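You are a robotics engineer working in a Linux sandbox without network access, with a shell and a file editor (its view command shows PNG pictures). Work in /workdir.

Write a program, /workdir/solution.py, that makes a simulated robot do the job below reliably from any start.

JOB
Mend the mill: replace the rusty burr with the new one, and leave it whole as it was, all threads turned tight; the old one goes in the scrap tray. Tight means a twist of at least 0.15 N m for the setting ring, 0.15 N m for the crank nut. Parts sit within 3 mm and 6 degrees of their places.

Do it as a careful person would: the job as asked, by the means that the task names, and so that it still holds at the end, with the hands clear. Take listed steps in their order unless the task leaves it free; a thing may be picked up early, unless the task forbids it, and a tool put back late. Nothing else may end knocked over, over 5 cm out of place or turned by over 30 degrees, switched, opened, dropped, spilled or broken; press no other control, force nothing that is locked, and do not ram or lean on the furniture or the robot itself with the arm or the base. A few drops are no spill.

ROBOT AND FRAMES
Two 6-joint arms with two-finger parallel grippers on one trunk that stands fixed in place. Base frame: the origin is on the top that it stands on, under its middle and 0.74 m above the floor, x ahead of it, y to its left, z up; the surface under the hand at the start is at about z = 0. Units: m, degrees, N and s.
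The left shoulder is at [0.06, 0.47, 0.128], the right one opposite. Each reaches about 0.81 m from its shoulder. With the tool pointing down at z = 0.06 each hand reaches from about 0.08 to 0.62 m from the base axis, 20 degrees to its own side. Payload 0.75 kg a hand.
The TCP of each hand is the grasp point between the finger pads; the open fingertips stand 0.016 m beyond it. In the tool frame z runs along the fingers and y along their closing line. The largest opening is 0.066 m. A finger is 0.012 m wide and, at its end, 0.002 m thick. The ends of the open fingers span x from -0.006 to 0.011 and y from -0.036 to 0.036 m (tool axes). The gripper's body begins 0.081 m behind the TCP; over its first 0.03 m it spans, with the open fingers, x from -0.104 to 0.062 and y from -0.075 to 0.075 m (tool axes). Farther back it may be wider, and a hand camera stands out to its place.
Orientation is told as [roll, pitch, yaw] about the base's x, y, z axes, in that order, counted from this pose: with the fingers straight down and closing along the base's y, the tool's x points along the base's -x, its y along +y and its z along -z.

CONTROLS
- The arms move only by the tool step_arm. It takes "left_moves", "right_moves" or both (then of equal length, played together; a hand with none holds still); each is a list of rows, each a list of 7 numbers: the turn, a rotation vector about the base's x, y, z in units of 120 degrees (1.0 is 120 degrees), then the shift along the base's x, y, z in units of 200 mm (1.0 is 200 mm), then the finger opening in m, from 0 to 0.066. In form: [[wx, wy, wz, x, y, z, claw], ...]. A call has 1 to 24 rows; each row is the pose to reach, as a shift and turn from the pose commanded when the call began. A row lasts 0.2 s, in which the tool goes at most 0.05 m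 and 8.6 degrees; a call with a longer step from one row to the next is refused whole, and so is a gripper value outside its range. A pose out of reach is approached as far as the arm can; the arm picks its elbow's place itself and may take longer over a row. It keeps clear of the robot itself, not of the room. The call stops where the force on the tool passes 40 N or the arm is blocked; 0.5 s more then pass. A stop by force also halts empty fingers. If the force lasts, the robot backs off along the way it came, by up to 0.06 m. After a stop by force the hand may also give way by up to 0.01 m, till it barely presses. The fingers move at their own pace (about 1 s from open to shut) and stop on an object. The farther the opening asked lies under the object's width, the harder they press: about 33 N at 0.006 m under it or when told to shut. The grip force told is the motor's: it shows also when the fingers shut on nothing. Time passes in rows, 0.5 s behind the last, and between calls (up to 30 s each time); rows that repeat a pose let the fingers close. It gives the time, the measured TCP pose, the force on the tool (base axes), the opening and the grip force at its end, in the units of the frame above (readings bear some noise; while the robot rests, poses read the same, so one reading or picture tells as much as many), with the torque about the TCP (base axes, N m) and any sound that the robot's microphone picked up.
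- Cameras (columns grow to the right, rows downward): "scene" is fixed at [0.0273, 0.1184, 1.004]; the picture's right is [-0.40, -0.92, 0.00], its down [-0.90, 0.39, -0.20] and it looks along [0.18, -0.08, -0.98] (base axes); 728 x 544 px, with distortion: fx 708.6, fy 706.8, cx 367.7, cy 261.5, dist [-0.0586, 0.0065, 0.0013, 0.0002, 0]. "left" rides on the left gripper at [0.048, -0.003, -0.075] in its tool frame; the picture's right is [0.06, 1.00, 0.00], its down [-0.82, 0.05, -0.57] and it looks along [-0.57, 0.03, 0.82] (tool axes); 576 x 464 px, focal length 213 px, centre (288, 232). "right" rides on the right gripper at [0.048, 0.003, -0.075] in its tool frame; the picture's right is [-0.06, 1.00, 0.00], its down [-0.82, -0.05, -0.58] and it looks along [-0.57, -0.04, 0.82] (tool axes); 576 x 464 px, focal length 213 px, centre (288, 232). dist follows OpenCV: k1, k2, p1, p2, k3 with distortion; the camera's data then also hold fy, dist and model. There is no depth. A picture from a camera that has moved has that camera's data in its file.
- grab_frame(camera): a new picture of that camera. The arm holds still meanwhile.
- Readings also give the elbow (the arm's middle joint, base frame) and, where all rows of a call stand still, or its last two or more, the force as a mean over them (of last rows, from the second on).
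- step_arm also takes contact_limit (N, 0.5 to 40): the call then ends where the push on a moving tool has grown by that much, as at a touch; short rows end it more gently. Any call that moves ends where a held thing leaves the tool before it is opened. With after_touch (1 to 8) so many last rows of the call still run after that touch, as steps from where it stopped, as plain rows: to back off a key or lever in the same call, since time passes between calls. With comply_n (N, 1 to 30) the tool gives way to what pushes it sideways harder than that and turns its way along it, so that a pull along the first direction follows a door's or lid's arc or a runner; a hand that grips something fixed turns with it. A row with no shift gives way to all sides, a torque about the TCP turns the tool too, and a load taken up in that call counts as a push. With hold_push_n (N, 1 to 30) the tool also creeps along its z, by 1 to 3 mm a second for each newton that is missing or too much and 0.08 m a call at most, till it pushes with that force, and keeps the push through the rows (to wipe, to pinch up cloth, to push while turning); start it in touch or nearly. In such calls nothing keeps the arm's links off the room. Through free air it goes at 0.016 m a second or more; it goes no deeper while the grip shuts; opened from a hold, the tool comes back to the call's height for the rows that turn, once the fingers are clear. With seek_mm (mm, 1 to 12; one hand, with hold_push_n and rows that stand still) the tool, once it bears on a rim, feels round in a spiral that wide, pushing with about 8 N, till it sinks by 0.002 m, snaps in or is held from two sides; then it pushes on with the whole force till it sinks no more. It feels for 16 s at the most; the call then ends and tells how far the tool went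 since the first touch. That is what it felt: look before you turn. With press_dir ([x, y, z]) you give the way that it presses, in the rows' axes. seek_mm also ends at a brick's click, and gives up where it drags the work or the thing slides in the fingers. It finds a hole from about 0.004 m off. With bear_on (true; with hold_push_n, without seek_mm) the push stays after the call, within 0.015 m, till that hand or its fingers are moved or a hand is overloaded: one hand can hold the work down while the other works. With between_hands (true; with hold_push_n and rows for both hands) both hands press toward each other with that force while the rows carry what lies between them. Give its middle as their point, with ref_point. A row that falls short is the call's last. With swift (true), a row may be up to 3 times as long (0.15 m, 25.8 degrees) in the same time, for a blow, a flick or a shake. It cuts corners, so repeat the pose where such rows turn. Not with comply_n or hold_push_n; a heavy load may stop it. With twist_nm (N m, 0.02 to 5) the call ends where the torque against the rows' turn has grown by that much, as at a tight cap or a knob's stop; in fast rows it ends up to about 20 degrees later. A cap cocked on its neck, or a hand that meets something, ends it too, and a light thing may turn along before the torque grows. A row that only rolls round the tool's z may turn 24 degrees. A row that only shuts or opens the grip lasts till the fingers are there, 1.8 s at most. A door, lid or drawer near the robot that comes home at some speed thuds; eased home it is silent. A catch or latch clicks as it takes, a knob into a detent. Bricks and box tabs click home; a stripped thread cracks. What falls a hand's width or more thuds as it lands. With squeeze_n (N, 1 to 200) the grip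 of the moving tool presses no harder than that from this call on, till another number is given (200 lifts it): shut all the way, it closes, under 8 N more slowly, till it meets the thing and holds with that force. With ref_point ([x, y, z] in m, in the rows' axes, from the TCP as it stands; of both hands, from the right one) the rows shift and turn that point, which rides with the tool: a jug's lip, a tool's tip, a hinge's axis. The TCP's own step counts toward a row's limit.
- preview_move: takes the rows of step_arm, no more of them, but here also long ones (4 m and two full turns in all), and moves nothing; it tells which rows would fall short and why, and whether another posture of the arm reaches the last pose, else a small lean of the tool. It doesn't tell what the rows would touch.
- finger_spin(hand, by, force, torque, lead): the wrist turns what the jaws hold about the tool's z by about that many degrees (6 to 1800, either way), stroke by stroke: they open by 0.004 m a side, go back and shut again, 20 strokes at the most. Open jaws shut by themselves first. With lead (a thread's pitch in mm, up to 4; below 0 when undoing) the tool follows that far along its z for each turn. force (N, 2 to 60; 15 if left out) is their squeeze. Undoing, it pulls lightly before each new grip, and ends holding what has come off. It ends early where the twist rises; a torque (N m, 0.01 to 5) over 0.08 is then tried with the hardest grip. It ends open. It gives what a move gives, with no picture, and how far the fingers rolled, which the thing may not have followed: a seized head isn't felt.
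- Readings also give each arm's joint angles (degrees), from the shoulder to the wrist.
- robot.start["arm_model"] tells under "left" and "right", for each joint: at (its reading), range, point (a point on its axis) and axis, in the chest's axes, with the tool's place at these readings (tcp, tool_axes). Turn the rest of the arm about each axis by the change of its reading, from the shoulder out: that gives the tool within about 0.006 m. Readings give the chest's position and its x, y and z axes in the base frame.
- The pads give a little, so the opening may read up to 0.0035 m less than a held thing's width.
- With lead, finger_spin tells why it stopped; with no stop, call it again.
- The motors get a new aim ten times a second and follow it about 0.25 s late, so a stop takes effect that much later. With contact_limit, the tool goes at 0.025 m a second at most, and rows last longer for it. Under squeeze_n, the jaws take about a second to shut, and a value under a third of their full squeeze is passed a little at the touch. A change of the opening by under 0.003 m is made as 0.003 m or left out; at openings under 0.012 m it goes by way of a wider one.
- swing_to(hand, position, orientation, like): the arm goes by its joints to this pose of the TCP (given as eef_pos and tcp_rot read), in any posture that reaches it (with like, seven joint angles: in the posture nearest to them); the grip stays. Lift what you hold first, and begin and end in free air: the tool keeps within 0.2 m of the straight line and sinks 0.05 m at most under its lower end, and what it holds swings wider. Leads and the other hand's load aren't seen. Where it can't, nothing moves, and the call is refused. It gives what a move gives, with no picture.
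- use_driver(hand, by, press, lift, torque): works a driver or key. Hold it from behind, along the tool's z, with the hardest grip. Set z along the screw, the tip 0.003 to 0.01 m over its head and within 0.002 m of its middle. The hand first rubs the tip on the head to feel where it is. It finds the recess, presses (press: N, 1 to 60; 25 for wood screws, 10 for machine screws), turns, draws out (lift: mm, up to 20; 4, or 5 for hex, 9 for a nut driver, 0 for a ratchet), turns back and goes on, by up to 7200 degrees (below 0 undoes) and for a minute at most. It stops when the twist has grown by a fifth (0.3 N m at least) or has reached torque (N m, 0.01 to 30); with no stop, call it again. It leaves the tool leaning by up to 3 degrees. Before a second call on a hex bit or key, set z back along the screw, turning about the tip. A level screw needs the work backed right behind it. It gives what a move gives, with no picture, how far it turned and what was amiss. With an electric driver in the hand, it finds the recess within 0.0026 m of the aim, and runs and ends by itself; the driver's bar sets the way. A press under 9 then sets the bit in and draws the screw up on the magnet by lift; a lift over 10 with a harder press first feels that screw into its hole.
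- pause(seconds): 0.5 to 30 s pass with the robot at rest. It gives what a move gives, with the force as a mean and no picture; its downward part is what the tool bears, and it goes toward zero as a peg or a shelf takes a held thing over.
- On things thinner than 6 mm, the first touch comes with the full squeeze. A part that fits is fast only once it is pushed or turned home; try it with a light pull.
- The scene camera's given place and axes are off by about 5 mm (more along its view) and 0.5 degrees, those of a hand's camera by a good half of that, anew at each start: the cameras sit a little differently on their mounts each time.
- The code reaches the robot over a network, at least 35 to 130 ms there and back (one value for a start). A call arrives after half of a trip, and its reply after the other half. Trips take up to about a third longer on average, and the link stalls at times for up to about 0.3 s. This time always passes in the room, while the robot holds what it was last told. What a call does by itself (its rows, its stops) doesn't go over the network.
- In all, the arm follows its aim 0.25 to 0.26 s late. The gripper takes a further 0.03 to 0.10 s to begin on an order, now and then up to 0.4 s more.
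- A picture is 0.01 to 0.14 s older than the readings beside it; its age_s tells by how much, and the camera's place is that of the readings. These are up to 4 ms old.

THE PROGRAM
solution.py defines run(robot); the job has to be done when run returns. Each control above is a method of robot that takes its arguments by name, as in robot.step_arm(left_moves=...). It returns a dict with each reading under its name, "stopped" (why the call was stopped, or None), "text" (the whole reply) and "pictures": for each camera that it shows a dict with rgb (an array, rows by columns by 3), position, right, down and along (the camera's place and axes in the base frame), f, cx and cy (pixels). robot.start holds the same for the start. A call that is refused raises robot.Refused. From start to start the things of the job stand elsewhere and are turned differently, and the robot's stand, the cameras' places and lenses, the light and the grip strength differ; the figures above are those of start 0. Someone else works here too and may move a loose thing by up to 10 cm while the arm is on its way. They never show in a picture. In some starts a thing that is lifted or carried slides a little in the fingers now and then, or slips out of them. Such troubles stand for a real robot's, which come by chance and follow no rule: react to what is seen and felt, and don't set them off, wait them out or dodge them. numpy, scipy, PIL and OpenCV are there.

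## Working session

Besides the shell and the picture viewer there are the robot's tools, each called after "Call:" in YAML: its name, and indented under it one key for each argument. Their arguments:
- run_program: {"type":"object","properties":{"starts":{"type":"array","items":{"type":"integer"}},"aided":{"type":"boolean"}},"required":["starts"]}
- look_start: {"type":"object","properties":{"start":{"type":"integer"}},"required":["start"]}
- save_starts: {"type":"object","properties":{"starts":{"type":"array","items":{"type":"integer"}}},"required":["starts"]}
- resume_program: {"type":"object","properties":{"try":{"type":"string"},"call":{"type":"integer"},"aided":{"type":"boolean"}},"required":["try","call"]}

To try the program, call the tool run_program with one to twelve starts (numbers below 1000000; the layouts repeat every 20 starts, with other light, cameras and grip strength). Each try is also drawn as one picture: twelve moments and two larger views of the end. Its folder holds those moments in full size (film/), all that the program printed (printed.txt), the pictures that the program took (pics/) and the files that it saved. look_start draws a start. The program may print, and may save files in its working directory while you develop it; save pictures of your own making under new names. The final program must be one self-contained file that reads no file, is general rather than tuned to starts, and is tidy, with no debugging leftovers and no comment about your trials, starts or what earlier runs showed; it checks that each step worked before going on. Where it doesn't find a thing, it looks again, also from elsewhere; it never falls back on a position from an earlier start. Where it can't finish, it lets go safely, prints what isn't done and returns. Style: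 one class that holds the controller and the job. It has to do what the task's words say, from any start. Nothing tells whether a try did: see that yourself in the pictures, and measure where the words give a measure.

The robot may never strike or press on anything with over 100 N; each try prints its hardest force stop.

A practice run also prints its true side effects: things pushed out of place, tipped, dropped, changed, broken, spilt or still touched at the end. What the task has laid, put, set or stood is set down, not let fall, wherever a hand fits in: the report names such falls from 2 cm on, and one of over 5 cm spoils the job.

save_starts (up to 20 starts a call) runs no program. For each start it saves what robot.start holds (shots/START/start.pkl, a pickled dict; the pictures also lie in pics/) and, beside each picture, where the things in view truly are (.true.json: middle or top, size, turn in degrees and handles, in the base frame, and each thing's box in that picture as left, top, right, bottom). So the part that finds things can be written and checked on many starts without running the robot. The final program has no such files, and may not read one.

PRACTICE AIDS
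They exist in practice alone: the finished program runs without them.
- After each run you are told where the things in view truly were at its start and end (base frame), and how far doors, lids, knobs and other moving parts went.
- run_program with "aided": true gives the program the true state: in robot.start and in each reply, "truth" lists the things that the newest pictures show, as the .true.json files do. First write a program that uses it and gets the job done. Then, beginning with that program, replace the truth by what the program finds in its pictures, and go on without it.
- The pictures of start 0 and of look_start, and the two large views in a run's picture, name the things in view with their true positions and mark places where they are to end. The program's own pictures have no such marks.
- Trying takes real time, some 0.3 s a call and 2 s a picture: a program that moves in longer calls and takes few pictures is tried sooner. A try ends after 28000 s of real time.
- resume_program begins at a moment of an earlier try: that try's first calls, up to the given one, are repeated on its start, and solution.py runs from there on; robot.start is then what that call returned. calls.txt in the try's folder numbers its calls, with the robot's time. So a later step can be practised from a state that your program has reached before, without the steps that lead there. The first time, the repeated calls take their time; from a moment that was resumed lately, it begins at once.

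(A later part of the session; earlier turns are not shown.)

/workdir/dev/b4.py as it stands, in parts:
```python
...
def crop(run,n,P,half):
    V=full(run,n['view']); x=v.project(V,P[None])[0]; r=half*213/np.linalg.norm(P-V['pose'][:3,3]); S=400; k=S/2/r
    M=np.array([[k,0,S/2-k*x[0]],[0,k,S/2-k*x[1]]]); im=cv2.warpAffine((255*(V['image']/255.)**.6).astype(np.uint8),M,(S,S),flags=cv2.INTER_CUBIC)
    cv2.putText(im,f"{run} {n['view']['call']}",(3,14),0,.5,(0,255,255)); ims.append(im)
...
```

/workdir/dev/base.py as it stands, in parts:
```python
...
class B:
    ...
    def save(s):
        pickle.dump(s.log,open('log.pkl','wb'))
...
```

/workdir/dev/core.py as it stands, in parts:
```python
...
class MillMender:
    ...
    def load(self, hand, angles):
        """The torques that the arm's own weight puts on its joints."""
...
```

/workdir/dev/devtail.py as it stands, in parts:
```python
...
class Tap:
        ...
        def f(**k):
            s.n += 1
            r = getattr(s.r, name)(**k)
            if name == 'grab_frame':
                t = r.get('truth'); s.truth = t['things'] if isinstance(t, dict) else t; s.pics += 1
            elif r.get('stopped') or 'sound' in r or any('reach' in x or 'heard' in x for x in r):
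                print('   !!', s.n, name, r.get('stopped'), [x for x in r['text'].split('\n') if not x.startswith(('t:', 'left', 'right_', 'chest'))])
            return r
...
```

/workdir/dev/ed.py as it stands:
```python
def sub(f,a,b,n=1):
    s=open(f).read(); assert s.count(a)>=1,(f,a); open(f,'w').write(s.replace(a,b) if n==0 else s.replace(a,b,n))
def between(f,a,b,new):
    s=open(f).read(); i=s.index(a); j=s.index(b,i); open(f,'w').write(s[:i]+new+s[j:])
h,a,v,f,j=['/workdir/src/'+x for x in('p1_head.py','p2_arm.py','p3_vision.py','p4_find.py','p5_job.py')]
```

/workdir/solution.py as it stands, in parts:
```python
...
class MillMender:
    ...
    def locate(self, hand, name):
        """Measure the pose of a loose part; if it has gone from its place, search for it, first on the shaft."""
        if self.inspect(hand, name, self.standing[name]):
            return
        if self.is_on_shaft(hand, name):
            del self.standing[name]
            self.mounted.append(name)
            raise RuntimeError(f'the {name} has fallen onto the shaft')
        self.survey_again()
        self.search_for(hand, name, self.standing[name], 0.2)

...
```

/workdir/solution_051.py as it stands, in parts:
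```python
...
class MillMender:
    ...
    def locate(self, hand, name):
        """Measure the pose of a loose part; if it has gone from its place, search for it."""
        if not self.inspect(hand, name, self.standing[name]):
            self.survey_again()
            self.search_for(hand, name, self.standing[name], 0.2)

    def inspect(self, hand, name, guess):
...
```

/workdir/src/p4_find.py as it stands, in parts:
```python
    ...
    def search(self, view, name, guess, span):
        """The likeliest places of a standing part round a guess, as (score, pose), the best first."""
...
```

Call:
run_program:
  starts: [212,213,214,215,216,217,218,219,220,221,222,223]
  aided: true

```text
start 212: the program ran to its end; ended at 1981 s after 1323 calls; force stops 0; side effects: ml burr was dropped, not set down; ml crank was dropped, not set down; ml burr old was dropped, not set down; picture: runs/052_start212/film.png
truly, at the start (base frame, m): spice mill box middle [0.174, -0.013, 0.08], turned 123.0 degrees; new burr middle [0.209, -0.173, 0.029], turned 131.0 degrees; mill crank middle [0.151, 0.022, 0.157], turned 123.0 degrees; setting ring middle [0.174, -0.013, 0.132], turned 123.0 degrees; crank nut middle [0.174, -0.013, 0.161], turned 123.0 degrees; rusty burr middle [0.174, -0.013, 0.091], turned 123.0 degrees; scrap tray top [0.318, 0.153, 0.004], turned 104.0 degrees; mill parts board middle [0.296, -0.257, 0.009], turned 97.0 degrees; scrap tray middle [0.318, 0.153, 0.012], turned 104.0 degrees
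truly, at the end (base frame, m): spice mill box middle [0.176, -0.013, 0.08], turned 127.0 degrees; new burr middle [0.175, -0.013, 0.091], turned 169.0 degrees; mill crank middle [0.045, 0.147, 0.009], turned -48.0 degrees; setting ring middle [0.176, -0.013, 0.132], turned -34.0 degrees; crank nut middle [0.359, -0.326, 0.02], turned -48.0 degrees; rusty burr middle [0.317, 0.15, 0.025], turned -178.0 degrees; scrap tray top [0.318, 0.153, 0.004], turned 104.0 degrees; water bottle middle [0.25, -0.76, 0.167], turned -90.0 degrees; mill parts board middle [0.294, -0.253, 0.009], turned 96.0 degrees; scrap tray middle [0.318, 0.153, 0.012], turned 104.0 degrees
recover at call 193
recover at call 213
recover at call 293
recover at call 434
recover at call 461
recover at call 552
recover at call 576
recover at call 605
recover at call 686
recover at call 709
recover at call 806
recover at call 829
recover at call 866
recover at call 885
recover at call 928
recover at call 949
recover at call 1097
recover at call 1248
recover at call 1261
recover at call 1274
recover at call 1287
recover at call 1301
recover at call 1314
FAILED

start 213: the program ran to its end; ended at 1998 s after 1478 calls; force stops 0; side effects: ml crank on the floor; picture: runs/052_start213/film.png
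truly, at the start (base frame, m): spice mill box middle [0.276, -0.026, 0.08], turned 19.0 degrees; new burr middle [0.224, -0.319, 0.029], turned -178.0 degrees; mill crank middle [0.316, -0.013, 0.157], turned 19.0 degrees; setting ring middle [0.276, -0.026, 0.132], turned 19.0 degrees; crank nut middle [0.276, -0.026, 0.161], turned 19.0 degrees; rusty burr middle [0.276, -0.026, 0.091], turned 19.0 degrees; scrap tray top [0.298, 0.153, 0.004], turned 63.0 degrees; scrap tray middle [0.298, 0.153, 0.012], turned 63.0 degrees; mill parts board middle [0.279, -0.285, 0.009], turned 112.0 degrees
truly, at the end (base frame, m): spice mill box middle [0.276, -0.026, 0.08], turned 19.0 degrees; new burr middle [0.276, -0.025, 0.091], turned -165.0 degrees; mill crank middle [0.999, 0.443, -0.728], turned -102.0 degrees; setting ring middle [0.276, -0.026, 0.132], turned -153.0 degrees; crank nut middle [0.366, -0.336, 0.02], turned 101.0 degrees; rusty burr middle [0.299, 0.15, 0.025], turned 30.0 degrees; scrap tray top [0.298, 0.153, 0.004], turned 63.0 degrees; mill parts board middle [0.279, -0.284, 0.009], turned 112.0 degrees; water bottle middle [0.25, -0.76, 0.167], turned -90.0 degrees; scrap tray middle [0.298, 0.153, 0.012], turned 63.0 degrees
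recover at call 245
recover at call 272
recover at call 360
recover at call 400
recover at call 418
recover at call 550
recover at call 579
recover at call 666
recover at call 696
recover at call 802
recover at call 832
recover at call 936
recover at call 966
recover at call 1012
recover at call 1037
recover at call 1090
recover at call 1118
recover at call 1294
recover at call 1313
recover at call 1331
recover at call 1379
recover at call 1397
recover at call 1415
recover at call 1463
FAILED

start 214: the program ran to its end; ended at 320 s after 240 calls; force stops 0; side effects: none; picture: runs/052_start214/film.png
truly, at the start (base frame, m): spice mill box middle [0.161, 0.013, 0.08], turned 55.0 degrees; new burr middle [0.313, -0.217, 0.029], turned -17.0 degrees; mill crank middle [0.185, 0.047, 0.157], turned 55.0 degrees; setting ring middle [0.161, 0.013, 0.132], turned 55.0 degrees; crank nut middle [0.161, 0.013, 0.161], turned 55.0 degrees; rusty burr middle [0.161, 0.013, 0.091], turned 55.0 degrees; scrap tray top [0.279, 0.194, 0.004], turned 66.0 degrees; scrap tray middle [0.279, 0.194, 0.012], turned 66.0 degrees; mill parts board middle [0.267, -0.23, 0.009], turned 55.0 degrees
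truly, at the end (base frame, m): spice mill box middle [0.161, 0.013, 0.08], turned 55.0 degrees; new burr middle [0.313, -0.217, 0.029], turned -17.0 degrees; mill crank middle [0.186, 0.049, 0.153], turned 55.0 degrees; setting ring middle [0.161, 0.013, 0.132], turned 56.0 degrees; crank nut middle [0.16, -0.009, 0.087], turned 93.0 degrees; rusty burr middle [0.161, 0.013, 0.091], turned 55.0 degrees; scrap tray top [0.279, 0.194, 0.004], turned 66.0 degrees; scrap tray middle [0.279, 0.194, 0.012], turned 66.0 degrees; mill parts board middle [0.267, -0.23, 0.009], turned 55.0 degrees
recover at call 218

start 215: the program ran to its end; ended at 1896 s after 1325 calls; force stops 0; side effects: none; picture: runs/052_start215/film.png
truly, at the start (base frame, m): spice mill box middle [0.256, -0.017, 0.08], turned 116.0 degrees; new burr middle [0.223, -0.243, 0.029], turned -126.0 degrees; mill spring middle [0.256, -0.017, 0.12], turned 116.0 degrees; mill crank middle [0.238, 0.021, 0.157], turned 116.0 degrees; setting ring middle [0.256, -0.017, 0.132], turned 116.0 degrees; crank nut middle [0.256, -0.017, 0.161], turned 116.0 degrees; rusty burr middle [0.256, -0.017, 0.091], turned 116.0 degrees; scrap tray top [0.318, 0.16, 0.004], turned 115.0 degrees; scrap tray middle [0.318, 0.16, 0.012], turned 115.0 degrees; mill parts board middle [0.289, -0.236, 0.009], turned 88.0 degrees
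truly, at the end (base frame, m): spice mill box middle [0.257, -0.017, 0.08], turned 116.0 degrees; new burr middle [0.258, -0.016, 0.091], turned -127.0 degrees; mill crank middle [0.279, 0.009, 0.109], turned -81.0 degrees; setting ring middle [0.257, -0.017, 0.132], turned -31.0 degrees; crank nut middle [0.347, -0.318, 0.02], turned 159.0 degrees; rusty burr middle [0.318, 0.155, 0.025], turned 132.0 degrees; scrap tray top [0.318, 0.16, 0.004], turned 115.0 degrees; water bottle middle [0.25, -0.76, 0.167], turned -90.0 degrees; mill parts board middle [0.289, -0.236, 0.009], turned 88.0 degrees; scrap tray middle [0.318, 0.16, 0.012], turned 115.0 degrees
recover at call 229
recover at call 251
recover at call 330
recover at call 475
recover at call 495
recover at call 592
recover at call 611
recover at call 714
recover at call 741
recover at call 832
recover at call 864
recover at call 883
recover at call 919
recover at call 938
recover at call 994
recover at call 1012
recover at call 1150
recover at call 1170
recover at call 1196
recover at call 1238
recover at call 1279
recover at call 1304
recover at call 1316
FAILED

start 216: the program ran to its end; ended at 343 s after 261 calls; force stops 0; side effects: none; picture: runs/052_start216/film.png
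truly, at the start (base frame, m): spice mill box middle [0.329, -0.036, 0.08], turned 93.0 degrees; new burr middle [0.273, -0.281, 0.029], turned 137.0 degrees; mill spring middle [0.329, -0.036, 0.12], turned 93.0 degrees; mill crank middle [0.327, 0.006, 0.157], turned 93.0 degrees; setting ring middle [0.329, -0.036, 0.132], turned 93.0 degrees; crank nut middle [0.329, -0.036, 0.161], turned 93.0 degrees; rusty burr middle [0.329, -0.036, 0.091], turned 93.0 degrees; scrap tray top [0.27, 0.188, 0.004], turned 81.0 degrees; scrap tray middle [0.27, 0.188, 0.012], turned 81.0 degrees; mill parts board middle [0.288, -0.29, 0.009], turned 115.0 degrees
truly, at the end (base frame, m): spice mill box middle [0.329, -0.036, 0.08], turned 93.0 degrees; new burr middle [0.273, -0.281, 0.029], turned 137.0 degrees; mill spring middle [0.329, -0.036, 0.12], turned 93.0 degrees; mill crank middle [0.404, 0.086, 0.012], turned -139.0 degrees; setting ring middle [0.329, -0.036, 0.132], turned 93.0 degrees; crank nut middle [0.377, -0.336, 0.02], turned 7.0 degrees; rusty burr middle [0.329, -0.036, 0.091], turned 93.0 degrees; scrap tray top [0.27, 0.188, 0.004], turned 81.0 degrees; scrap tray middle [0.27, 0.188, 0.012], turned 81.0 degrees; mill parts board middle [0.288, -0.29, 0.009], turned 115.0 degrees
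recover at call 239

start 217: the program ran to its end; ended at 498 s after 397 calls; force stops 0; side effects: none; picture: runs/052_start217/film.png
truly, at the start (base frame, m): spice mill box middle [0.22, 0.013, 0.08], turned 60.0 degrees; new burr middle [0.187, -0.145, 0.025], turned -165.0 degrees; mill crank middle [0.242, 0.049, 0.157], turned 60.0 degrees; setting ring middle [0.22, 0.013, 0.132], turned 60.0 degrees; crank nut middle [0.22, 0.013, 0.161], turned 60.0 degrees; rusty burr middle [0.22, 0.013, 0.091], turned 60.0 degrees; scrap tray top [0.217, 0.193, 0.004], turned 105.0 degrees; scrap tray middle [0.217, 0.193, 0.012], turned 105.0 degrees; mill parts board middle [0.266, -0.244, 0.009], turned 121.0 degrees
truly, at the end (base frame, m): spice mill box middle [0.22, 0.013, 0.08], turned 60.0 degrees; new burr middle [0.187, -0.146, 0.025], turned -165.0 degrees; mill spring middle [0.221, 0.013, 0.12], turned 59.0 degrees; mill crank middle [0.281, -0.309, 0.028], turned 63.0 degrees; setting ring middle [0.228, -0.01, 0.093], turned -106.0 degrees; crank nut middle [0.364, -0.281, 0.02], turned -45.0 degrees; rusty burr middle [0.22, 0.013, 0.091], turned 60.0 degrees; scrap tray top [0.217, 0.193, 0.004], turned 105.0 degrees; scrap tray middle [0.217, 0.193, 0.012], turned 105.0 degrees; mill parts board middle [0.269, -0.246, 0.009], turned 122.0 degrees
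recover at call 375

start 218: the program ran to its end; ended at 516 s after 402 calls; force stops 0; side effects: none; picture: runs/052_start218/film.png
truly, at the start (base frame, m): spice mill box middle [0.305, 0.003, 0.08], turned 120.0 degrees; new burr middle [0.279, -0.264, 0.029], turned -10.0 degrees; mill spring middle [0.305, 0.003, 0.12], turned 120.0 degrees; mill crank middle [0.284, 0.04, 0.157], turned 120.0 degrees; setting ring middle [0.305, 0.003, 0.132], turned 120.0 degrees; crank nut middle [0.305, 0.003, 0.161], turned 120.0 degrees; rusty burr middle [0.305, 0.003, 0.091], turned 120.0 degrees; scrap tray top [0.317, 0.186, 0.004], turned 105.0 degrees; scrap tray middle [0.317, 0.186, 0.012], turned 105.0 degrees; mill parts board middle [0.297, -0.297, 0.009], turned 84.0 degrees
truly, at the end (base frame, m): spice mill box middle [0.305, 0.003, 0.08], turned 120.0 degrees; new burr middle [0.279, -0.264, 0.029], turned -10.0 degrees; mill spring middle [0.305, 0.003, 0.12], turned 121.0 degrees; mill crank middle [0.273, -0.348, 0.028], turned 4.0 degrees; setting ring middle [0.304, -0.023, 0.088], turned -169.0 degrees; crank nut middle [0.349, -0.382, 0.02], turned 7.0 degrees; rusty burr middle [0.305, 0.004, 0.091], turned 120.0 degrees; scrap tray top [0.317, 0.186, 0.004], turned 105.0 degrees; scrap tray middle [0.317, 0.186, 0.012], turned 105.0 degrees; mill parts board middle [0.297, -0.297, 0.009], turned 84.0 degrees
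recover at call 380

start 219: the program ran to its end; ended at 604 s after 470 calls; force stops 0; side effects: none; picture: runs/052_start219/film.png
truly, at the start (base frame, m): spice mill box middle [0.17, -0.008, 0.08], turned 88.0 degrees; new burr middle [0.253, -0.154, 0.029], turned -103.0 degrees; mill crank middle [0.171, 0.034, 0.157], turned 88.0 degrees; setting ring middle [0.17, -0.008, 0.132], turned 88.0 degrees; crank nut middle [0.17, -0.008, 0.161], turned 88.0 degrees; rusty burr middle [0.17, -0.008, 0.091], turned 88.0 degrees; scrap tray top [0.323, 0.111, 0.004], turned 105.0 degrees; scrap tray middle [0.323, 0.111, 0.012], turned 105.0 degrees; mill parts board middle [0.32, -0.233, 0.009], turned 125.0 degrees
truly, at the end (base frame, m): spice mill box middle [0.17, -0.007, 0.08], turned 88.0 degrees; new burr middle [0.253, -0.154, 0.029], turned -104.0 degrees; mill spring middle [0.183, -0.025, 0.082], turned 73.0 degrees; mill crank middle [0.339, -0.297, 0.028], turned 59.0 degrees; setting ring middle [0.326, -0.131, 0.013], turned 98.0 degrees; crank nut middle [0.416, -0.264, 0.02], turned -2.0 degrees; rusty burr middle [0.17, -0.007, 0.091], turned 88.0 degrees; scrap tray top [0.323, 0.111, 0.004], turned 105.0 degrees; scrap tray middle [0.323, 0.111, 0.012], turned 105.0 degrees; mill parts board middle [0.319, -0.232, 0.009], turned 125.0 degrees
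recover at call 448

start 220: the program ran to its end; ended at 644 s after 496 calls; force stops 0; side effects: ml burr old was dropped, not set down; picture: runs/052_start220/film.png
truly, at the start (base frame, m): spice mill box middle [0.21, 0.0, 0.08], turned 63.0 degrees; new burr middle [0.321, -0.212, 0.029], turned 34.0 degrees; mill crank middle [0.23, 0.037, 0.157], turned 63.0 degrees; setting ring middle [0.21, 0.0, 0.132], turned 63.0 degrees; crank nut middle [0.21, 0.0, 0.161], turned 63.0 degrees; rusty burr middle [0.21, 0.0, 0.091], turned 63.0 degrees; scrap tray top [0.291, 0.189, 0.004], turned 97.0 degrees; scrap tray middle [0.291, 0.189, 0.012], turned 97.0 degrees; mill parts board middle [0.308, -0.257, 0.009], turned 90.0 degrees
truly, at the end (base frame, m): spice mill box middle [0.211, 0.0, 0.08], turned 63.0 degrees; new burr middle [0.322, -0.218, 0.029], turned 37.0 degrees; mill spring middle [0.368, -0.178, 0.016], turned 41.0 degrees; mill crank middle [0.288, -0.319, 0.028], turned 39.0 degrees; setting ring middle [0.247, -0.183, 0.013], turned 73.0 degrees; crank nut middle [0.373, -0.34, 0.02], turned -24.0 degrees; rusty burr middle [0.217, 0.017, 0.104], turned 57.0 degrees; scrap tray top [0.291, 0.189, 0.004], turned 97.0 degrees; scrap tray middle [0.291, 0.189, 0.012], turned 97.0 degrees; water bottle middle [0.25, -0.76, 0.167], turned -90.0 degrees; mill parts board middle [0.311, -0.264, 0.009], turned 93.0 degrees
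recover at call 474

start 221: the program ran to its end; ended at 700 s after 541 calls; force stops 0; side effects: none; picture: runs/052_start221/film.png
truly, at the start (base frame, m): spice mill box middle [0.265, -0.03, 0.08], turned 73.0 degrees; new burr middle [0.318, -0.282, 0.029], turned 8.0 degrees; mill spring middle [0.265, -0.03, 0.12], turned 73.0 degrees; mill crank middle [0.278, 0.011, 0.157], turned 73.0 degrees; setting ring middle [0.265, -0.03, 0.132], turned 73.0 degrees; crank nut middle [0.265, -0.03, 0.161], turned 73.0 degrees; rusty burr middle [0.265, -0.03, 0.091], turned 73.0 degrees; scrap tray top [0.288, 0.174, 0.004], turned 70.0 degrees; scrap tray middle [0.288, 0.174, 0.012], turned 70.0 degrees; mill parts board middle [0.32, -0.264, 0.009], turned 123.0 degrees
truly, at the end (base frame, m): spice mill box middle [0.266, -0.029, 0.08], turned 73.0 degrees; new burr middle [0.278, -0.059, 0.099], turned 32.0 degrees; mill spring middle [0.373, -0.324, 0.016], turned -2.0 degrees; mill crank middle [0.263, -0.212, 0.028], turned 50.0 degrees; setting ring middle [0.313, -0.363, 0.013], turned 128.0 degrees; crank nut middle [0.414, -0.297, 0.02], turned -28.0 degrees; rusty burr middle [0.289, 0.17, 0.025], turned 84.0 degrees; scrap tray top [0.288, 0.174, 0.004], turned 70.0 degrees; scrap tray middle [0.288, 0.174, 0.012], turned 70.0 degrees; mill parts board middle [0.319, -0.263, 0.009], turned 123.0 degrees
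recover at call 519

start 222: the program ran to its end; ended at 2109 s after 1548 calls; force stops 0; side effects: ml burr old was dropped, not set down; ml crank was dropped, not set down; ml burr was dropped, not set down; picture: runs/052_start222/film.png
truly, at the start (base frame, m): spice mill box middle [0.34, 0.001, 0.08], turned 111.0 degrees; new burr middle [0.268, -0.258, 0.029], turned 140.0 degrees; mill crank middle [0.326, 0.041, 0.157], turned 111.0 degrees; setting ring middle [0.34, 0.001, 0.132], turned 111.0 degrees; crank nut middle [0.34, 0.001, 0.161], turned 111.0 degrees; rusty burr middle [0.34, 0.001, 0.091], turned 111.0 degrees; scrap tray top [0.314, 0.158, 0.004], turned 89.0 degrees; scrap tray middle [0.314, 0.158, 0.012], turned 89.0 degrees; mill parts board middle [0.294, -0.275, 0.009], turned 84.0 degrees
truly, at the end (base frame, m): spice mill box middle [0.342, 0.001, 0.08], turned 111.0 degrees; new burr middle [0.342, 0.002, 0.091], turned 166.0 degrees; mill crank middle [0.327, 0.04, 0.157], turned 110.0 degrees; setting ring middle [0.342, 0.001, 0.132], turned -36.0 degrees; crank nut middle [0.342, 0.001, 0.161], turned 179.0 degrees; rusty burr middle [0.315, 0.158, 0.025], turned 114.0 degrees; scrap tray top [0.315, 0.159, 0.004], turned 88.0 degrees; water bottle middle [0.25, -0.76, 0.167], turned -90.0 degrees; mill parts board middle [0.294, -0.276, 0.009], turned 84.0 degrees; scrap tray middle [0.315, 0.159, 0.012], turned 88.0 degrees
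recover at call 247
recover at call 270
recover at call 362
recover at call 558
recover at call 582
recover at call 663
recover at call 684
recover at call 799
recover at call 826
recover at call 925
recover at call 950
recover at call 997
recover at call 1020
recover at call 1067
recover at call 1088
recover at call 1252
recover at call 1273
recover at call 1311
recover at call 1332

start 223: the program ran to its end; ended at 322 s after 233 calls; force stops 0; side effects: none; picture: runs/052_start223/film.png
truly, at the start (base frame, m): spice mill box middle [0.224, -0.005, 0.08], turned 118.0 degrees; new burr middle [0.115, -0.154, 0.021], turned -96.0 degrees; mill spring middle [0.224, -0.005, 0.12], turned 118.0 degrees; mill crank middle [0.204, 0.032, 0.157], turned 118.0 degrees; setting ring middle [0.224, -0.005, 0.132], turned 118.0 degrees; crank nut middle [0.224, -0.005, 0.161], turned 118.0 degrees; rusty burr middle [0.224, -0.005, 0.091], turned 118.0 degrees; scrap tray top [0.151, 0.165, 0.004], turned 95.0 degrees; scrap tray middle [0.151, 0.165, 0.012], turned 95.0 degrees; mill parts board middle [0.262, -0.241, 0.009], turned 88.0 degrees
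truly, at the end (base frame, m): spice mill box middle [0.224, -0.005, 0.08], turned 119.0 degrees; new burr middle [0.115, -0.154, 0.021], turned -96.0 degrees; mill spring middle [0.224, -0.005, 0.12], turned 119.0 degrees; mill crank middle [0.203, 0.033, 0.153], turned 119.0 degrees; setting ring middle [0.224, -0.005, 0.132], turned 119.0 degrees; crank nut middle [0.236, -0.026, 0.09], turned 34.0 degrees; rusty burr middle [0.224, -0.005, 0.091], turned 119.0 degrees; scrap tray top [0.151, 0.165, 0.004], turned 95.0 degrees; scrap tray middle [0.151, 0.165, 0.012], turned 95.0 degrees; mill parts board middle [0.262, -0.241, 0.009], turned 88.0 degrees
recover at call 211
```

```bash
cd /workdir && for s in 212 213 215 222; do echo "== $s"; grep -E "DROP|Trouble|!!|PLAN|Error" runs/052_start$s/log.txt | cut -c1-150; done
```

```text
== 212
 192  257.2 PLAN 0 {('nut', 'on'): 0, ('nut', 'off'): 0, ('crank', 'on'): 0, ('crank', 'off'): 0, ('ring', 'on'): 0, ('ring', 'off'): 0, ('spring', 'o
   !! 193 step_arm stopped in row 3 (right hand): the held thing left the tool; the commanded pose is now the measured one ["right joints allow a turn
Trouble: the right arm stopped: stopped in row 3 (right hand): the held thing left the tool; the commanded pose is now the measured one
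Trouble: the nut has fallen onto the shaft
   !! 289 step_arm None ["right joints allow a turn about the tool's z of: [230.0, -120.0]", 'heard: thud, thud']
 293  375.3 DROP crank off 0 [([-131.0, 159.0, 9.0], 161)]
Trouble: practice drop
 434  586.8 DROP ring off 0 [([1.0, -1.0, 137.0], 0)]
Trouble: practice drop
Trouble: the ring has fallen onto the shaft
 552  720.7 DROP spring off 0 [([2.0, 1.0, 120.0], 0)]
Trouble: practice drop
Trouble: the spring has fallen onto the shaft
   !! 605 step_arm stopped in row 5 (right hand): the held thing left the tool; the commanded pose is now the measured one ["right joints allow a turn
Trouble: the right arm stopped: stopped in row 5 (right hand): the held thing left the tool; the commanded pose is now the measured one
 686  894.4 DROP rusty burr off 0 [([2.0, 2.0, 91.0], 0)]
Trouble: practice drop
Trouble: the rusty burr has fallen onto the shaft
 806 1046.4 DROP new burr on 0 [([2.0, 1.0, 91.0], 0)]
Trouble: practice drop
Trouble: the new burr has fallen onto the shaft
 866 1132.4 DROP spring on 0 [([3.0, 2.0, 120.0], 0)]
Trouble: practice drop
Trouble: the spring has fallen onto the shaft
 928 1221.4 DROP ring on 0 [([3.0, 3.0, 137.0], 0)]
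Trouble: practice drop
Trouble: the ring has fallen onto the shaft
Trouble: a pose is out of the right arm's reach
Trouble: a pose is out of the right arm's reach
Trouble: a pose is out of the right arm's reach
Trouble: a pose is out of the right arm's reach
Trouble: a pose is out of the right arm's reach
Trouble: a pose is out of the right arm's reach
Trouble: a pose is out of the right arm's reach
    m.attempt(m.give_up); raise RuntimeError('gave up')
RuntimeError: gave up
== 213
 231  299.6 PLAN 3 {('nut', 'on'): 0, ('nut', 'off'): 0, ('crank', 'on'): 0, ('crank', 'off'): 0, ('ring', 'on'): 0, ('ring', 'off'): 0, ('spring', 'o
 245  318.1 DROP nut off 0 [([14.0, -5.0, 166.0], 0)]
Trouble: practice drop
Trouble: the nut has fallen onto the shaft
   !! 356 step_arm None ["right joints allow a turn about the tool's z of: [120.0, -220.0]", 'heard: thud, thud']
   !! 357 pause None ['heard: thud, thud, thud, thud']
 360  443.7 DROP crank off 0 [([733.0, 466.0, -728.0], 78)]
Trouble: practice drop
Trouble: the hand has no way to grip the fallen crank
Trouble: the hand has no way to grip the fallen crank
 550  723.5 DROP ring off 0 [([10.0, -3.0, 137.0], 0)]
Trouble: practice drop
Trouble: the ring has fallen onto the shaft
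 666  852.0 DROP spring off 0 [([10.0, -3.0, 120.0], 0)]
Trouble: practice drop
Trouble: the spring has fallen onto the shaft
   !! 798 step_arm None ['heard: thud']
 802 1011.0 DROP rusty burr off 0 [([-0.0, 4.0, 91.0], 0)]
Trouble: practice drop
Trouble: the rusty burr has fallen onto the shaft
 936 1180.0 DROP new burr on 0 [([0.0, 4.0, 91.0], 0)]
Trouble: practice drop
Trouble: the new burr has fallen onto the shaft
1012 1276.2 DROP spring on 0 [([2.0, 4.0, 120.0], 0)]
Trouble: practice drop
Trouble: the spring has fallen onto the shaft
1090 1373.9 DROP ring on 0 [([2.0, 5.0, 137.0], 0)]
Trouble: practice drop
Trouble: the ring has fallen onto the shaft
Trouble: the crank stands too close to the mill or the tray
Trouble: the crank stands too close to the mill or the tray
Trouble: the crank stands too close to the mill or the tray
Trouble: the crank stands too close to the mill or the tray
Trouble: the crank stands too close to the mill or the tray
Trouble: the hand has no way to grip the fallen crank
Trouble: the crank stands too close to the mill or the tray
    m.attempt(m.give_up); raise RuntimeError('gave up')
RuntimeError: gave up
== 215
 218  296.1 PLAN 3 {('nut', 'on'): 0, ('nut', 'off'): 0, ('crank', 'on'): 0, ('crank', 'off'): 0, ('ring', 'on'): 0, ('ring', 'off'): 0, ('spring', 'o
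 229  312.4 DROP nut off 0 [([3.0, 5.0, 166.0], 0)]
Trouble: practice drop
Trouble: the nut has fallen onto the shaft
   !! 326 step_arm None ["right joints allow a turn about the tool's z of: [220.0, -120.0]", 'heard: thud']
 330  435.9 DROP crank off 0 [([-75.0, 150.0, 9.0], 162)]
Trouble: practice drop
 475  659.6 DROP ring off 0 [([3.0, 4.0, 137.0], 0)]
Trouble: practice drop
Trouble: the ring has fallen onto the shaft
 592  799.1 DROP spring off 0 [([3.0, 5.0, 120.0], 0)]
Trouble: practice drop
Trouble: the spring has fallen onto the shaft
 714  956.8 DROP rusty burr off 0 [([-0.0, 7.0, 91.0], 0)]
Trouble: practice drop
Trouble: the rusty burr has fallen onto the shaft
   !! 832 step_arm stopped in row 4 (right hand): the held thing left the tool; the commanded pose is now the measured one ["right joints allow a turn
Trouble: the right arm stopped: stopped in row 4 (right hand): the held thing left the tool; the commanded pose is now the measured one
 864 1161.5 DROP new burr on 0 [([1.0, 7.0, 91.0], 0)]
Trouble: practice drop
Trouble: the new burr has fallen onto the shaft
 919 1246.8 DROP spring on 0 [([1.0, 8.0, 120.0], 0)]
Trouble: practice drop
Trouble: the spring has fallen onto the shaft
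 994 1354.0 DROP ring on 0 [([0.0, 8.0, 137.0], 0)]
Trouble: practice drop
Trouble: the ring has fallen onto the shaft
Trouble: a pose is out of the right arm's reach
Trouble: the crank is not between the fingers
Trouble: the crank is not between the fingers
1238 1711.0 DROP crank on 0 [([22.0, 32.0, 109.0], 31)]
Trouble: practice drop
Trouble: the fallen crank is not between the fingers
Trouble: the fallen crank is not between the fingers
Trouble: the hand has no way to grip the fallen crank
    m.attempt(m.give_up); raise RuntimeError('gave up')
RuntimeError: gave up
== 222
 231  309.6 PLAN 10 {('nut', 'on'): 0, ('nut', 'off'): 0, ('crank', 'on'): 0, ('crank', 'off'): 0, ('ring', 'on'): 0, ('ring', 'off'): 0, ('spring', '
 247  332.0 DROP nut off 0 [([2.0, -4.0, 166.0], 0)]
Trouble: practice drop
Trouble: the nut has fallen onto the shaft
   !! 358 step_arm None ["right joints allow a turn about the tool's z of: [230.0, -110.0]", 'heard: thud']
 362  472.1 DROP crank off 0 [([-156.0, 65.0, 12.0], 78)]
Trouble: practice drop
 558  797.6 DROP ring off 0 [([2.0, -3.0, 137.0], 0)]
Trouble: practice drop
Trouble: the ring has fallen onto the shaft
 663  926.6 DROP spring off 0 [([2.0, -1.0, 120.0], 0)]
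Trouble: practice drop
Trouble: the spring has fallen onto the shaft
 799 1097.1 DROP rusty burr off 0 [([-1.0, 2.0, 91.0], 0)]
Trouble: practice drop
Trouble: the rusty burr has fallen onto the shaft
 925 1263.7 DROP new burr on 0 [([-1.0, 2.0, 91.0], 0)]
Trouble: practice drop
Trouble: the new burr has fallen onto the shaft
 997 1366.0 DROP spring on 0 [([-2.0, 2.0, 120.0], 0)]
Trouble: practice drop
Trouble: the spring has fallen onto the shaft
1067 1465.1 DROP ring on 0 [([-1.0, 2.0, 137.0], 0)]
Trouble: practice drop
Trouble: the ring has fallen onto the shaft
1252 1709.7 DROP crank on 0 [([-18.0, 41.0, 155.0], 8)]
Trouble: practice drop
Trouble: the crank has fallen onto the shaft
1311 1801.9 DROP nut on 0 [([-2.0, -0.0, 166.0], 0)]
Trouble: practice drop
Trouble: the nut has fallen onto the shaft
```

```bash
cd /workdir && for s in 214 216 217 218 219 220 221 223; do echo "== $s"; grep -E "DROP|Trouble|!!|Error" runs/052_start$s/log.txt | cut -c1-150; ls runs/052_start$s/pics | grep png | sort -n | tail -4 | tr '\n' ' '; echo; done; ls runs | tail -3; cmp solution.py solution_051.py; tail -5 solution.py
```

```text
== 214
 218  286.0 DROP nut off 28 [([-0.0, -22.0, 87.0], 69)]
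255_scene.png 259_right.png 264_right.png 271_right.png 
== 216
   !! 235 step_arm None ["right joints allow a turn about the tool's z of: [210.0, -130.0]", 'heard: thud']
 239  310.6 DROP crank off 18 [([68.0, 124.0, 12.0], 78)]
278_scene.png 282_right.png 287_right.png 294_right.png 
== 217
 375  464.7 DROP ring off 14 [([4.0, -28.0, 93.0], 147)]
421_scene.png 425_right.png 430_right.png 436_right.png 
== 218
 380  482.9 DROP ring off 28 [([-2.0, -27.0, 88.0], 30)]
427_scene.png 431_right.png 436_right.png 442_right.png 
== 219
   !! 444 step_arm None ["right joints allow a turn about the tool's z of: [170.0, -170.0]", 'heard: thud']
 448  569.6 DROP spring off 20 [([19.0, -18.0, 82.0], 35)]
498_scene.png 502_right.png 507_right.png 513_right.png 
== 220
   !! 470 step_arm None ['heard: thud']
 474  608.9 DROP rusty burr off 20 [([9.0, 18.0, 104.0], 12)]
526_scene.png 530_left.png 535_left.png 541_left.png 
== 221
   !! 515 step_arm None ["right joints allow a turn about the tool's z of: [170.0, -170.0]", 'heard: thud']
 519  666.1 DROP new burr on 14 [([14.0, -31.0, 99.0], 56)]
571_scene.png 575_right.png 580_right.png 586_right.png 
== 223
 211  287.7 DROP nut off 6 [([7.0, -22.0, 90.0], 118)]
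249_scene.png 253_right.png 258_right.png 265_right.png 
052_start221
052_start222
052_start223
solution.py solution_051.py differ: byte 37470, line 704


def run(robot):
    try: dev(robot, 99, Drop)
    except Stop: pickle.dump(Dev.notes, open('notes.pkl', 'wb'))
```

```bash
cd /workdir && cat > dev/s3.py <<'EOF'
import glob,pickle,re,numpy as np
for d in sorted(glob.glob('/workdir/runs/052_start*')):
    try: T=pickle.load(open(d+'/trace.pkl','rb'))
    except Exception as e: print(d,'no trace'); continue
    drops=[l for l in open(d+'/log.txt') if ' DROP ' in l]
    k=0
    for i,t in enumerate(T):
        if t['who'][-2:]==['drop','fingers'] and t['open']>0:
            p=np.array(eval(re.search(t['hand']+r'_eef_pos: (\[.*?\])',t['text']).group(1)))
            print(d[-3:],t['n'],'tcp z %.0f'%(p[2]*1e3),'w',T[i-1]['w'],'->',t['w'],'thud' in t['text'],drops[k].strip()[12:]); k+=1
EOF
python3 dev/s3.py; python3 - <<'EOF'
from PIL import Image, ImageDraw
import glob
rows=[]
for s in (214,223,217,218,219,220,221):
    fs=sorted(glob.glob(f'/workdir/runs/052_start{s}/pics/*.png'),key=lambda f:int(f.split('/')[-1].split('_')[0]))[-3:]
    rows.append([Image.open(f).convert('RGB').crop((188,70,388,270)).resize((300,300)) for f in fs])
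W=Image.new('RGB',(1800,1200))
for i,r in enumerate(rows):
    for k,im in enumerate(r): W.paste(im,((i%2)*900+k*300,(i//2)*300))
W.save('/tmp/bowl.png')
EOF
```

```text
212 289 tcp z 206 w 0.0187 -> 0.0228 True ROP crank off 0 [([-131.0, 159.0, 9.0], 161)]
212 430 tcp z 191 w 0.0295 -> 0.0325 False ROP ring off 0 [([1.0, -1.0, 137.0], 0)]
212 548 tcp z 198 w 0.0153 -> 0.0193 False ROP spring off 0 [([2.0, 1.0, 120.0], 0)]
212 682 tcp z 222 w 0.0187 -> 0.0228 False ROP rusty burr off 0 [([2.0, 2.0, 91.0], 0)]
212 802 tcp z 222 w 0.0187 -> 0.0226 False ROP new burr on 0 [([2.0, 1.0, 91.0], 0)]
212 862 tcp z 206 w 0.0147 -> 0.0196 False ROP spring on 0 [([3.0, 2.0, 120.0], 0)]
212 924 tcp z 198 w 0.0295 -> 0.0325 False ROP ring on 0 [([3.0, 3.0, 137.0], 0)]
213 241 tcp z 214 w 0.0231 -> 0.0271 False ROP nut off 0 [([14.0, -5.0, 166.0], 0)]
213 356 tcp z 205 w 0.0187 -> 0.0229 True ROP crank off 0 [([733.0, 466.0, -728.0], 78)]
213 546 tcp z 211 w 0.0286 -> 0.0328 False ROP ring off 0 [([10.0, -3.0, 137.0], 0)]
213 662 tcp z 208 w 0.0147 -> 0.0187 False ROP spring off 0 [([10.0, -3.0, 120.0], 0)]
213 798 tcp z 226 w 0.0189 -> 0.0229 True ROP rusty burr off 0 [([-0.0, 4.0, 91.0], 0)]
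213 932 tcp z 232 w 0.0185 -> 0.0224 False ROP new burr on 0 [([0.0, 4.0, 91.0], 0)]
213 1008 tcp z 206 w 0.0147 -> 0.0198 False DROP spring on 0 [([2.0, 4.0, 120.0], 0)]
213 1086 tcp z 218 w 0.0288 -> 0.0328 False DROP ring on 0 [([2.0, 5.0, 137.0], 0)]
/workdir/runs/052_start214 no trace
215 225 tcp z 218 w 0.0232 -> 0.027 False ROP nut off 0 [([3.0, 5.0, 166.0], 0)]
215 326 tcp z 210 w 0.0186 -> 0.0228 True ROP crank off 0 [([-75.0, 150.0, 9.0], 162)]
215 471 tcp z 212 w 0.0285 -> 0.0327 False ROP ring off 0 [([3.0, 4.0, 137.0], 0)]
215 588 tcp z 211 w 0.0152 -> 0.0194 False ROP spring off 0 [([3.0, 5.0, 120.0], 0)]
215 710 tcp z 233 w 0.0186 -> 0.0228 False ROP rusty burr off 0 [([-0.0, 7.0, 91.0], 0)]
215 860 tcp z 229 w 0.019 -> 0.0228 False ROP new burr on 0 [([1.0, 7.0, 91.0], 0)]
215 915 tcp z 204 w 0.0148 -> 0.0198 False ROP spring on 0 [([1.0, 8.0, 120.0], 0)]
215 990 tcp z 200 w 0.0289 -> 0.0327 False ROP ring on 0 [([0.0, 8.0, 137.0], 0)]
215 1234 tcp z 213 w 0.0217 -> 0.0224 False DROP crank on 0 [([22.0, 32.0, 109.0], 31)]
/workdir/runs/052_start216 no trace
/workdir/runs/052_start217 no trace
/workdir/runs/052_start218 no trace
/workdir/runs/052_start219 no trace
/workdir/runs/052_start220 no trace
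/workdir/runs/052_start221 no trace
222 243 tcp z 199 w 0.0231 -> 0.0272 False ROP nut off 0 [([2.0, -4.0, 166.0], 0)]
222 358 tcp z 192 w 0.0189 -> 0.0227 True ROP crank off 0 [([-156.0, 65.0, 12.0], 78)]
222 554 tcp z 198 w 0.0294 -> 0.0334 False ROP ring off 0 [([2.0, -3.0, 137.0], 0)]
222 659 tcp z 200 w 0.0153 -> 0.0192 False ROP spring off 0 [([2.0, -1.0, 120.0], 0)]
222 795 tcp z 237 w 0.0185 -> 0.0225 False ROP rusty burr off 0 [([-1.0, 2.0, 91.0], 0)]
222 921 tcp z 233 w 0.0189 -> 0.0229 False ROP new burr on 0 [([-1.0, 2.0, 91.0], 0)]
222 993 tcp z 194 w 0.0148 -> 0.0189 False ROP spring on 0 [([-2.0, 2.0, 120.0], 0)]
222 1063 tcp z 201 w 0.0286 -> 0.0326 False DROP ring on 0 [([-1.0, 2.0, 137.0], 0)]
222 1248 tcp z 195 w 0.0187 -> 0.0227 False DROP crank on 0 [([-18.0, 41.0, 155.0], 8)]
222 1307 tcp z 204 w 0.0231 -> 0.027 False DROP nut on 0 [([-2.0, -0.0, 166.0], 0)]
/workdir/runs/052_start223 no trace
```

View /tmp/bowl.png

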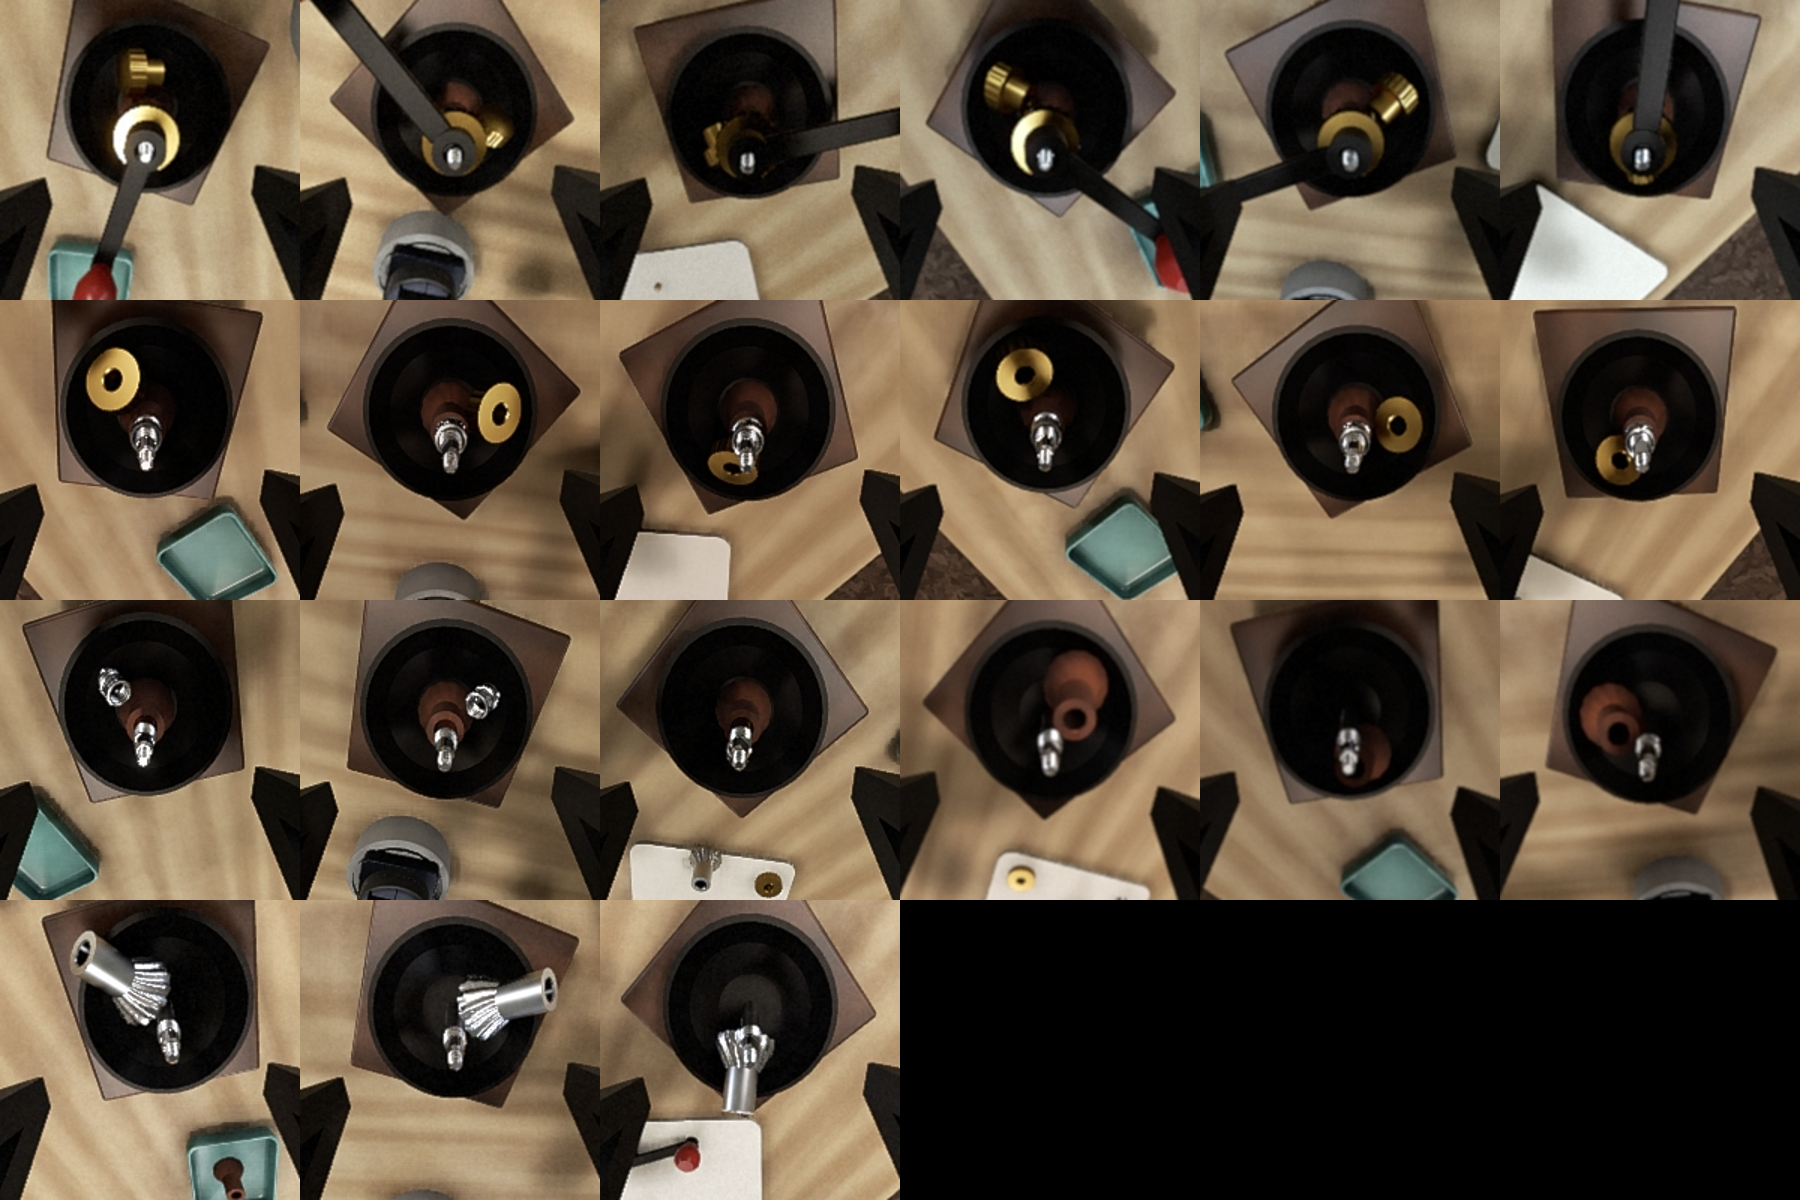

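```bash
cd /workdir && cat > /tmp/e3.py <<'EOF'
exec(open('/workdir/dev/ed.py').read())
sub(j,'''        """Measure the pose of a loose part; if it has gone from its place, search for it, first on the shaft."""
''','''        """Measure the pose of a loose part; if it has gone from its place, search for it.

        One that has fallen onto the shaft counts as mounted again, and its step has to begin anew.
        """
''')
EOF
python3 /tmp/e3.py && python3 dev/final.py && rm -rf src_053 && cp -r src src_053 && cp solution.py solution_053.py && diff solution_051.py solution.py; grep -n -E "truth|open\(|pickle|note\(" solution.py
```

```text
uncalled __init__
no doc __init__
no doc grasp
no doc misses
1718 lines
855c855
<         """Whether a hand's view shows the topmost part at its seat. One view tells its height only roughly."""
---
>         """Whether a hand's view clearly shows the topmost part at its seat; it tells the height only roughly."""
858c858
<         return quality > 0.35 and (np.abs(gap(self.seat(name), pose)[:3]) < np.array([3, 3, 8]) * MM).all()
---
>         return quality > 0.6 and (np.abs(gap(self.seat(name), pose)[:3]) < np.array([3, 3, 8]) * MM).all()
1021,1024c1021,1032
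<         """Measure the pose of a loose part; if it has gone from its place, search for it."""
<         if not self.inspect(hand, name, self.standing[name]):
<             self.survey_again()
<             self.search_for(hand, name, self.standing[name], 0.2)
---
>         """Measure the pose of a loose part; if it has gone from its place, search for it.
> 
>         One that has fallen onto the shaft counts as mounted again, and its step has to begin anew.
>         """
>         if self.inspect(hand, name, self.standing[name]):
>             return
>         if self.is_on_shaft(hand, name):
>             del self.standing[name]
>             self.mounted.append(name)
>             raise RuntimeError(f'the {name} has fallen onto the shaft')
>         self.survey_again()
>         self.search_for(hand, name, self.standing[name], 0.2)
1333c1341
<     def hover(self, hand, name, turn=0.0):
---
>     def hover(self, hand, name):
1336c1344
<         pose = self.pointing_down((*self.mill()[:2, 3], 0.205), self.yaw_at(hand, name, self.mill()) + turn)
---
>         pose = self.pointing_down((*self.mill()[:2, 3], 0.205), self.yaw_at(hand, name, self.mill()))
1339a1348,1357
>     def is_on_shaft(self, hand, name):
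>         """Feel for a part at its seat in the mill."""
>         try:
>             self.grip_in_mill(hand, name)
>             return True
>         except RuntimeError:
>             return False
>         finally:
>             self.draw_back(hand, name)
> 
1341,1347c1359,1363
<         """See that the topmost part sits in the mill, from more sides if need be; if it does not, it counts as lost."""
<         for turn in np.array([0, 50, -50]) * DEG:
<             if self.sits(self.hover(hand, name, turn), name):
<                 return
<         self.mounted.remove(name)
<         self.standing[name] = self.mill()
<         raise RuntimeError(f'the {name} does not sit in the mill')
---
>         """See that the topmost part sits in the mill, and in doubt feel for it; if it is not there, it is lost."""
>         if not (self.sits(self.hover(hand, name), name) or self.is_on_shaft(hand, name)):
>             self.mounted.remove(name)
>             self.standing[name] = self.mill()
>             raise RuntimeError(f'the {name} does not sit in the mill')
1377,1378c1393,1394
<     def grip_in_mill(self, hand, name, lean):
<         """Grip a part where it sits in the mill, leaning by so much; returns the part's pose."""
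---
>     def grip_in_mill(self, hand, name):
>         """Grip a part where it sits in the mill; returns the part's pose."""
1384c1400
<         yaw = self.yaw_at(hand, name, self.seat(name))
---
>         yaw, lean = self.yaw_at(hand, name, self.seat(name)), self.lean_for(hand, name, self.mill())
1483c1499
<         """Open the fingers round the nut or the ring and draw them up."""
---
>         """Open the fingers round a part in the mill and draw them up."""
1571c1587
<             self.take_hold(hand, name, self.grip_in_mill(hand, name, self.lean_for(hand, name, self.mill())))
---
>             self.take_hold(hand, name, self.grip_in_mill(hand, name))
1592c1608
<             self.take_hold(hand, name, self.grip_in_mill(hand, name, self.lean_for(hand, name, self.mill())))
---
>             self.take_hold(hand, name, self.grip_in_mill(hand, name))
1658,1662c1674
<                 name = self.held[hand][0]
<                 if self.is_at_shaft(hand):
<                     self.mounted.append(name)
<                 else:
<                     self.standing[name] = self.grounded(self.held_pose(hand))
---
>                 self.standing[self.held[hand][0]] = self.grounded(self.held_pose(hand))
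1673c1685
<         for tries in range(5):
---
>         for tries in range(7):
```

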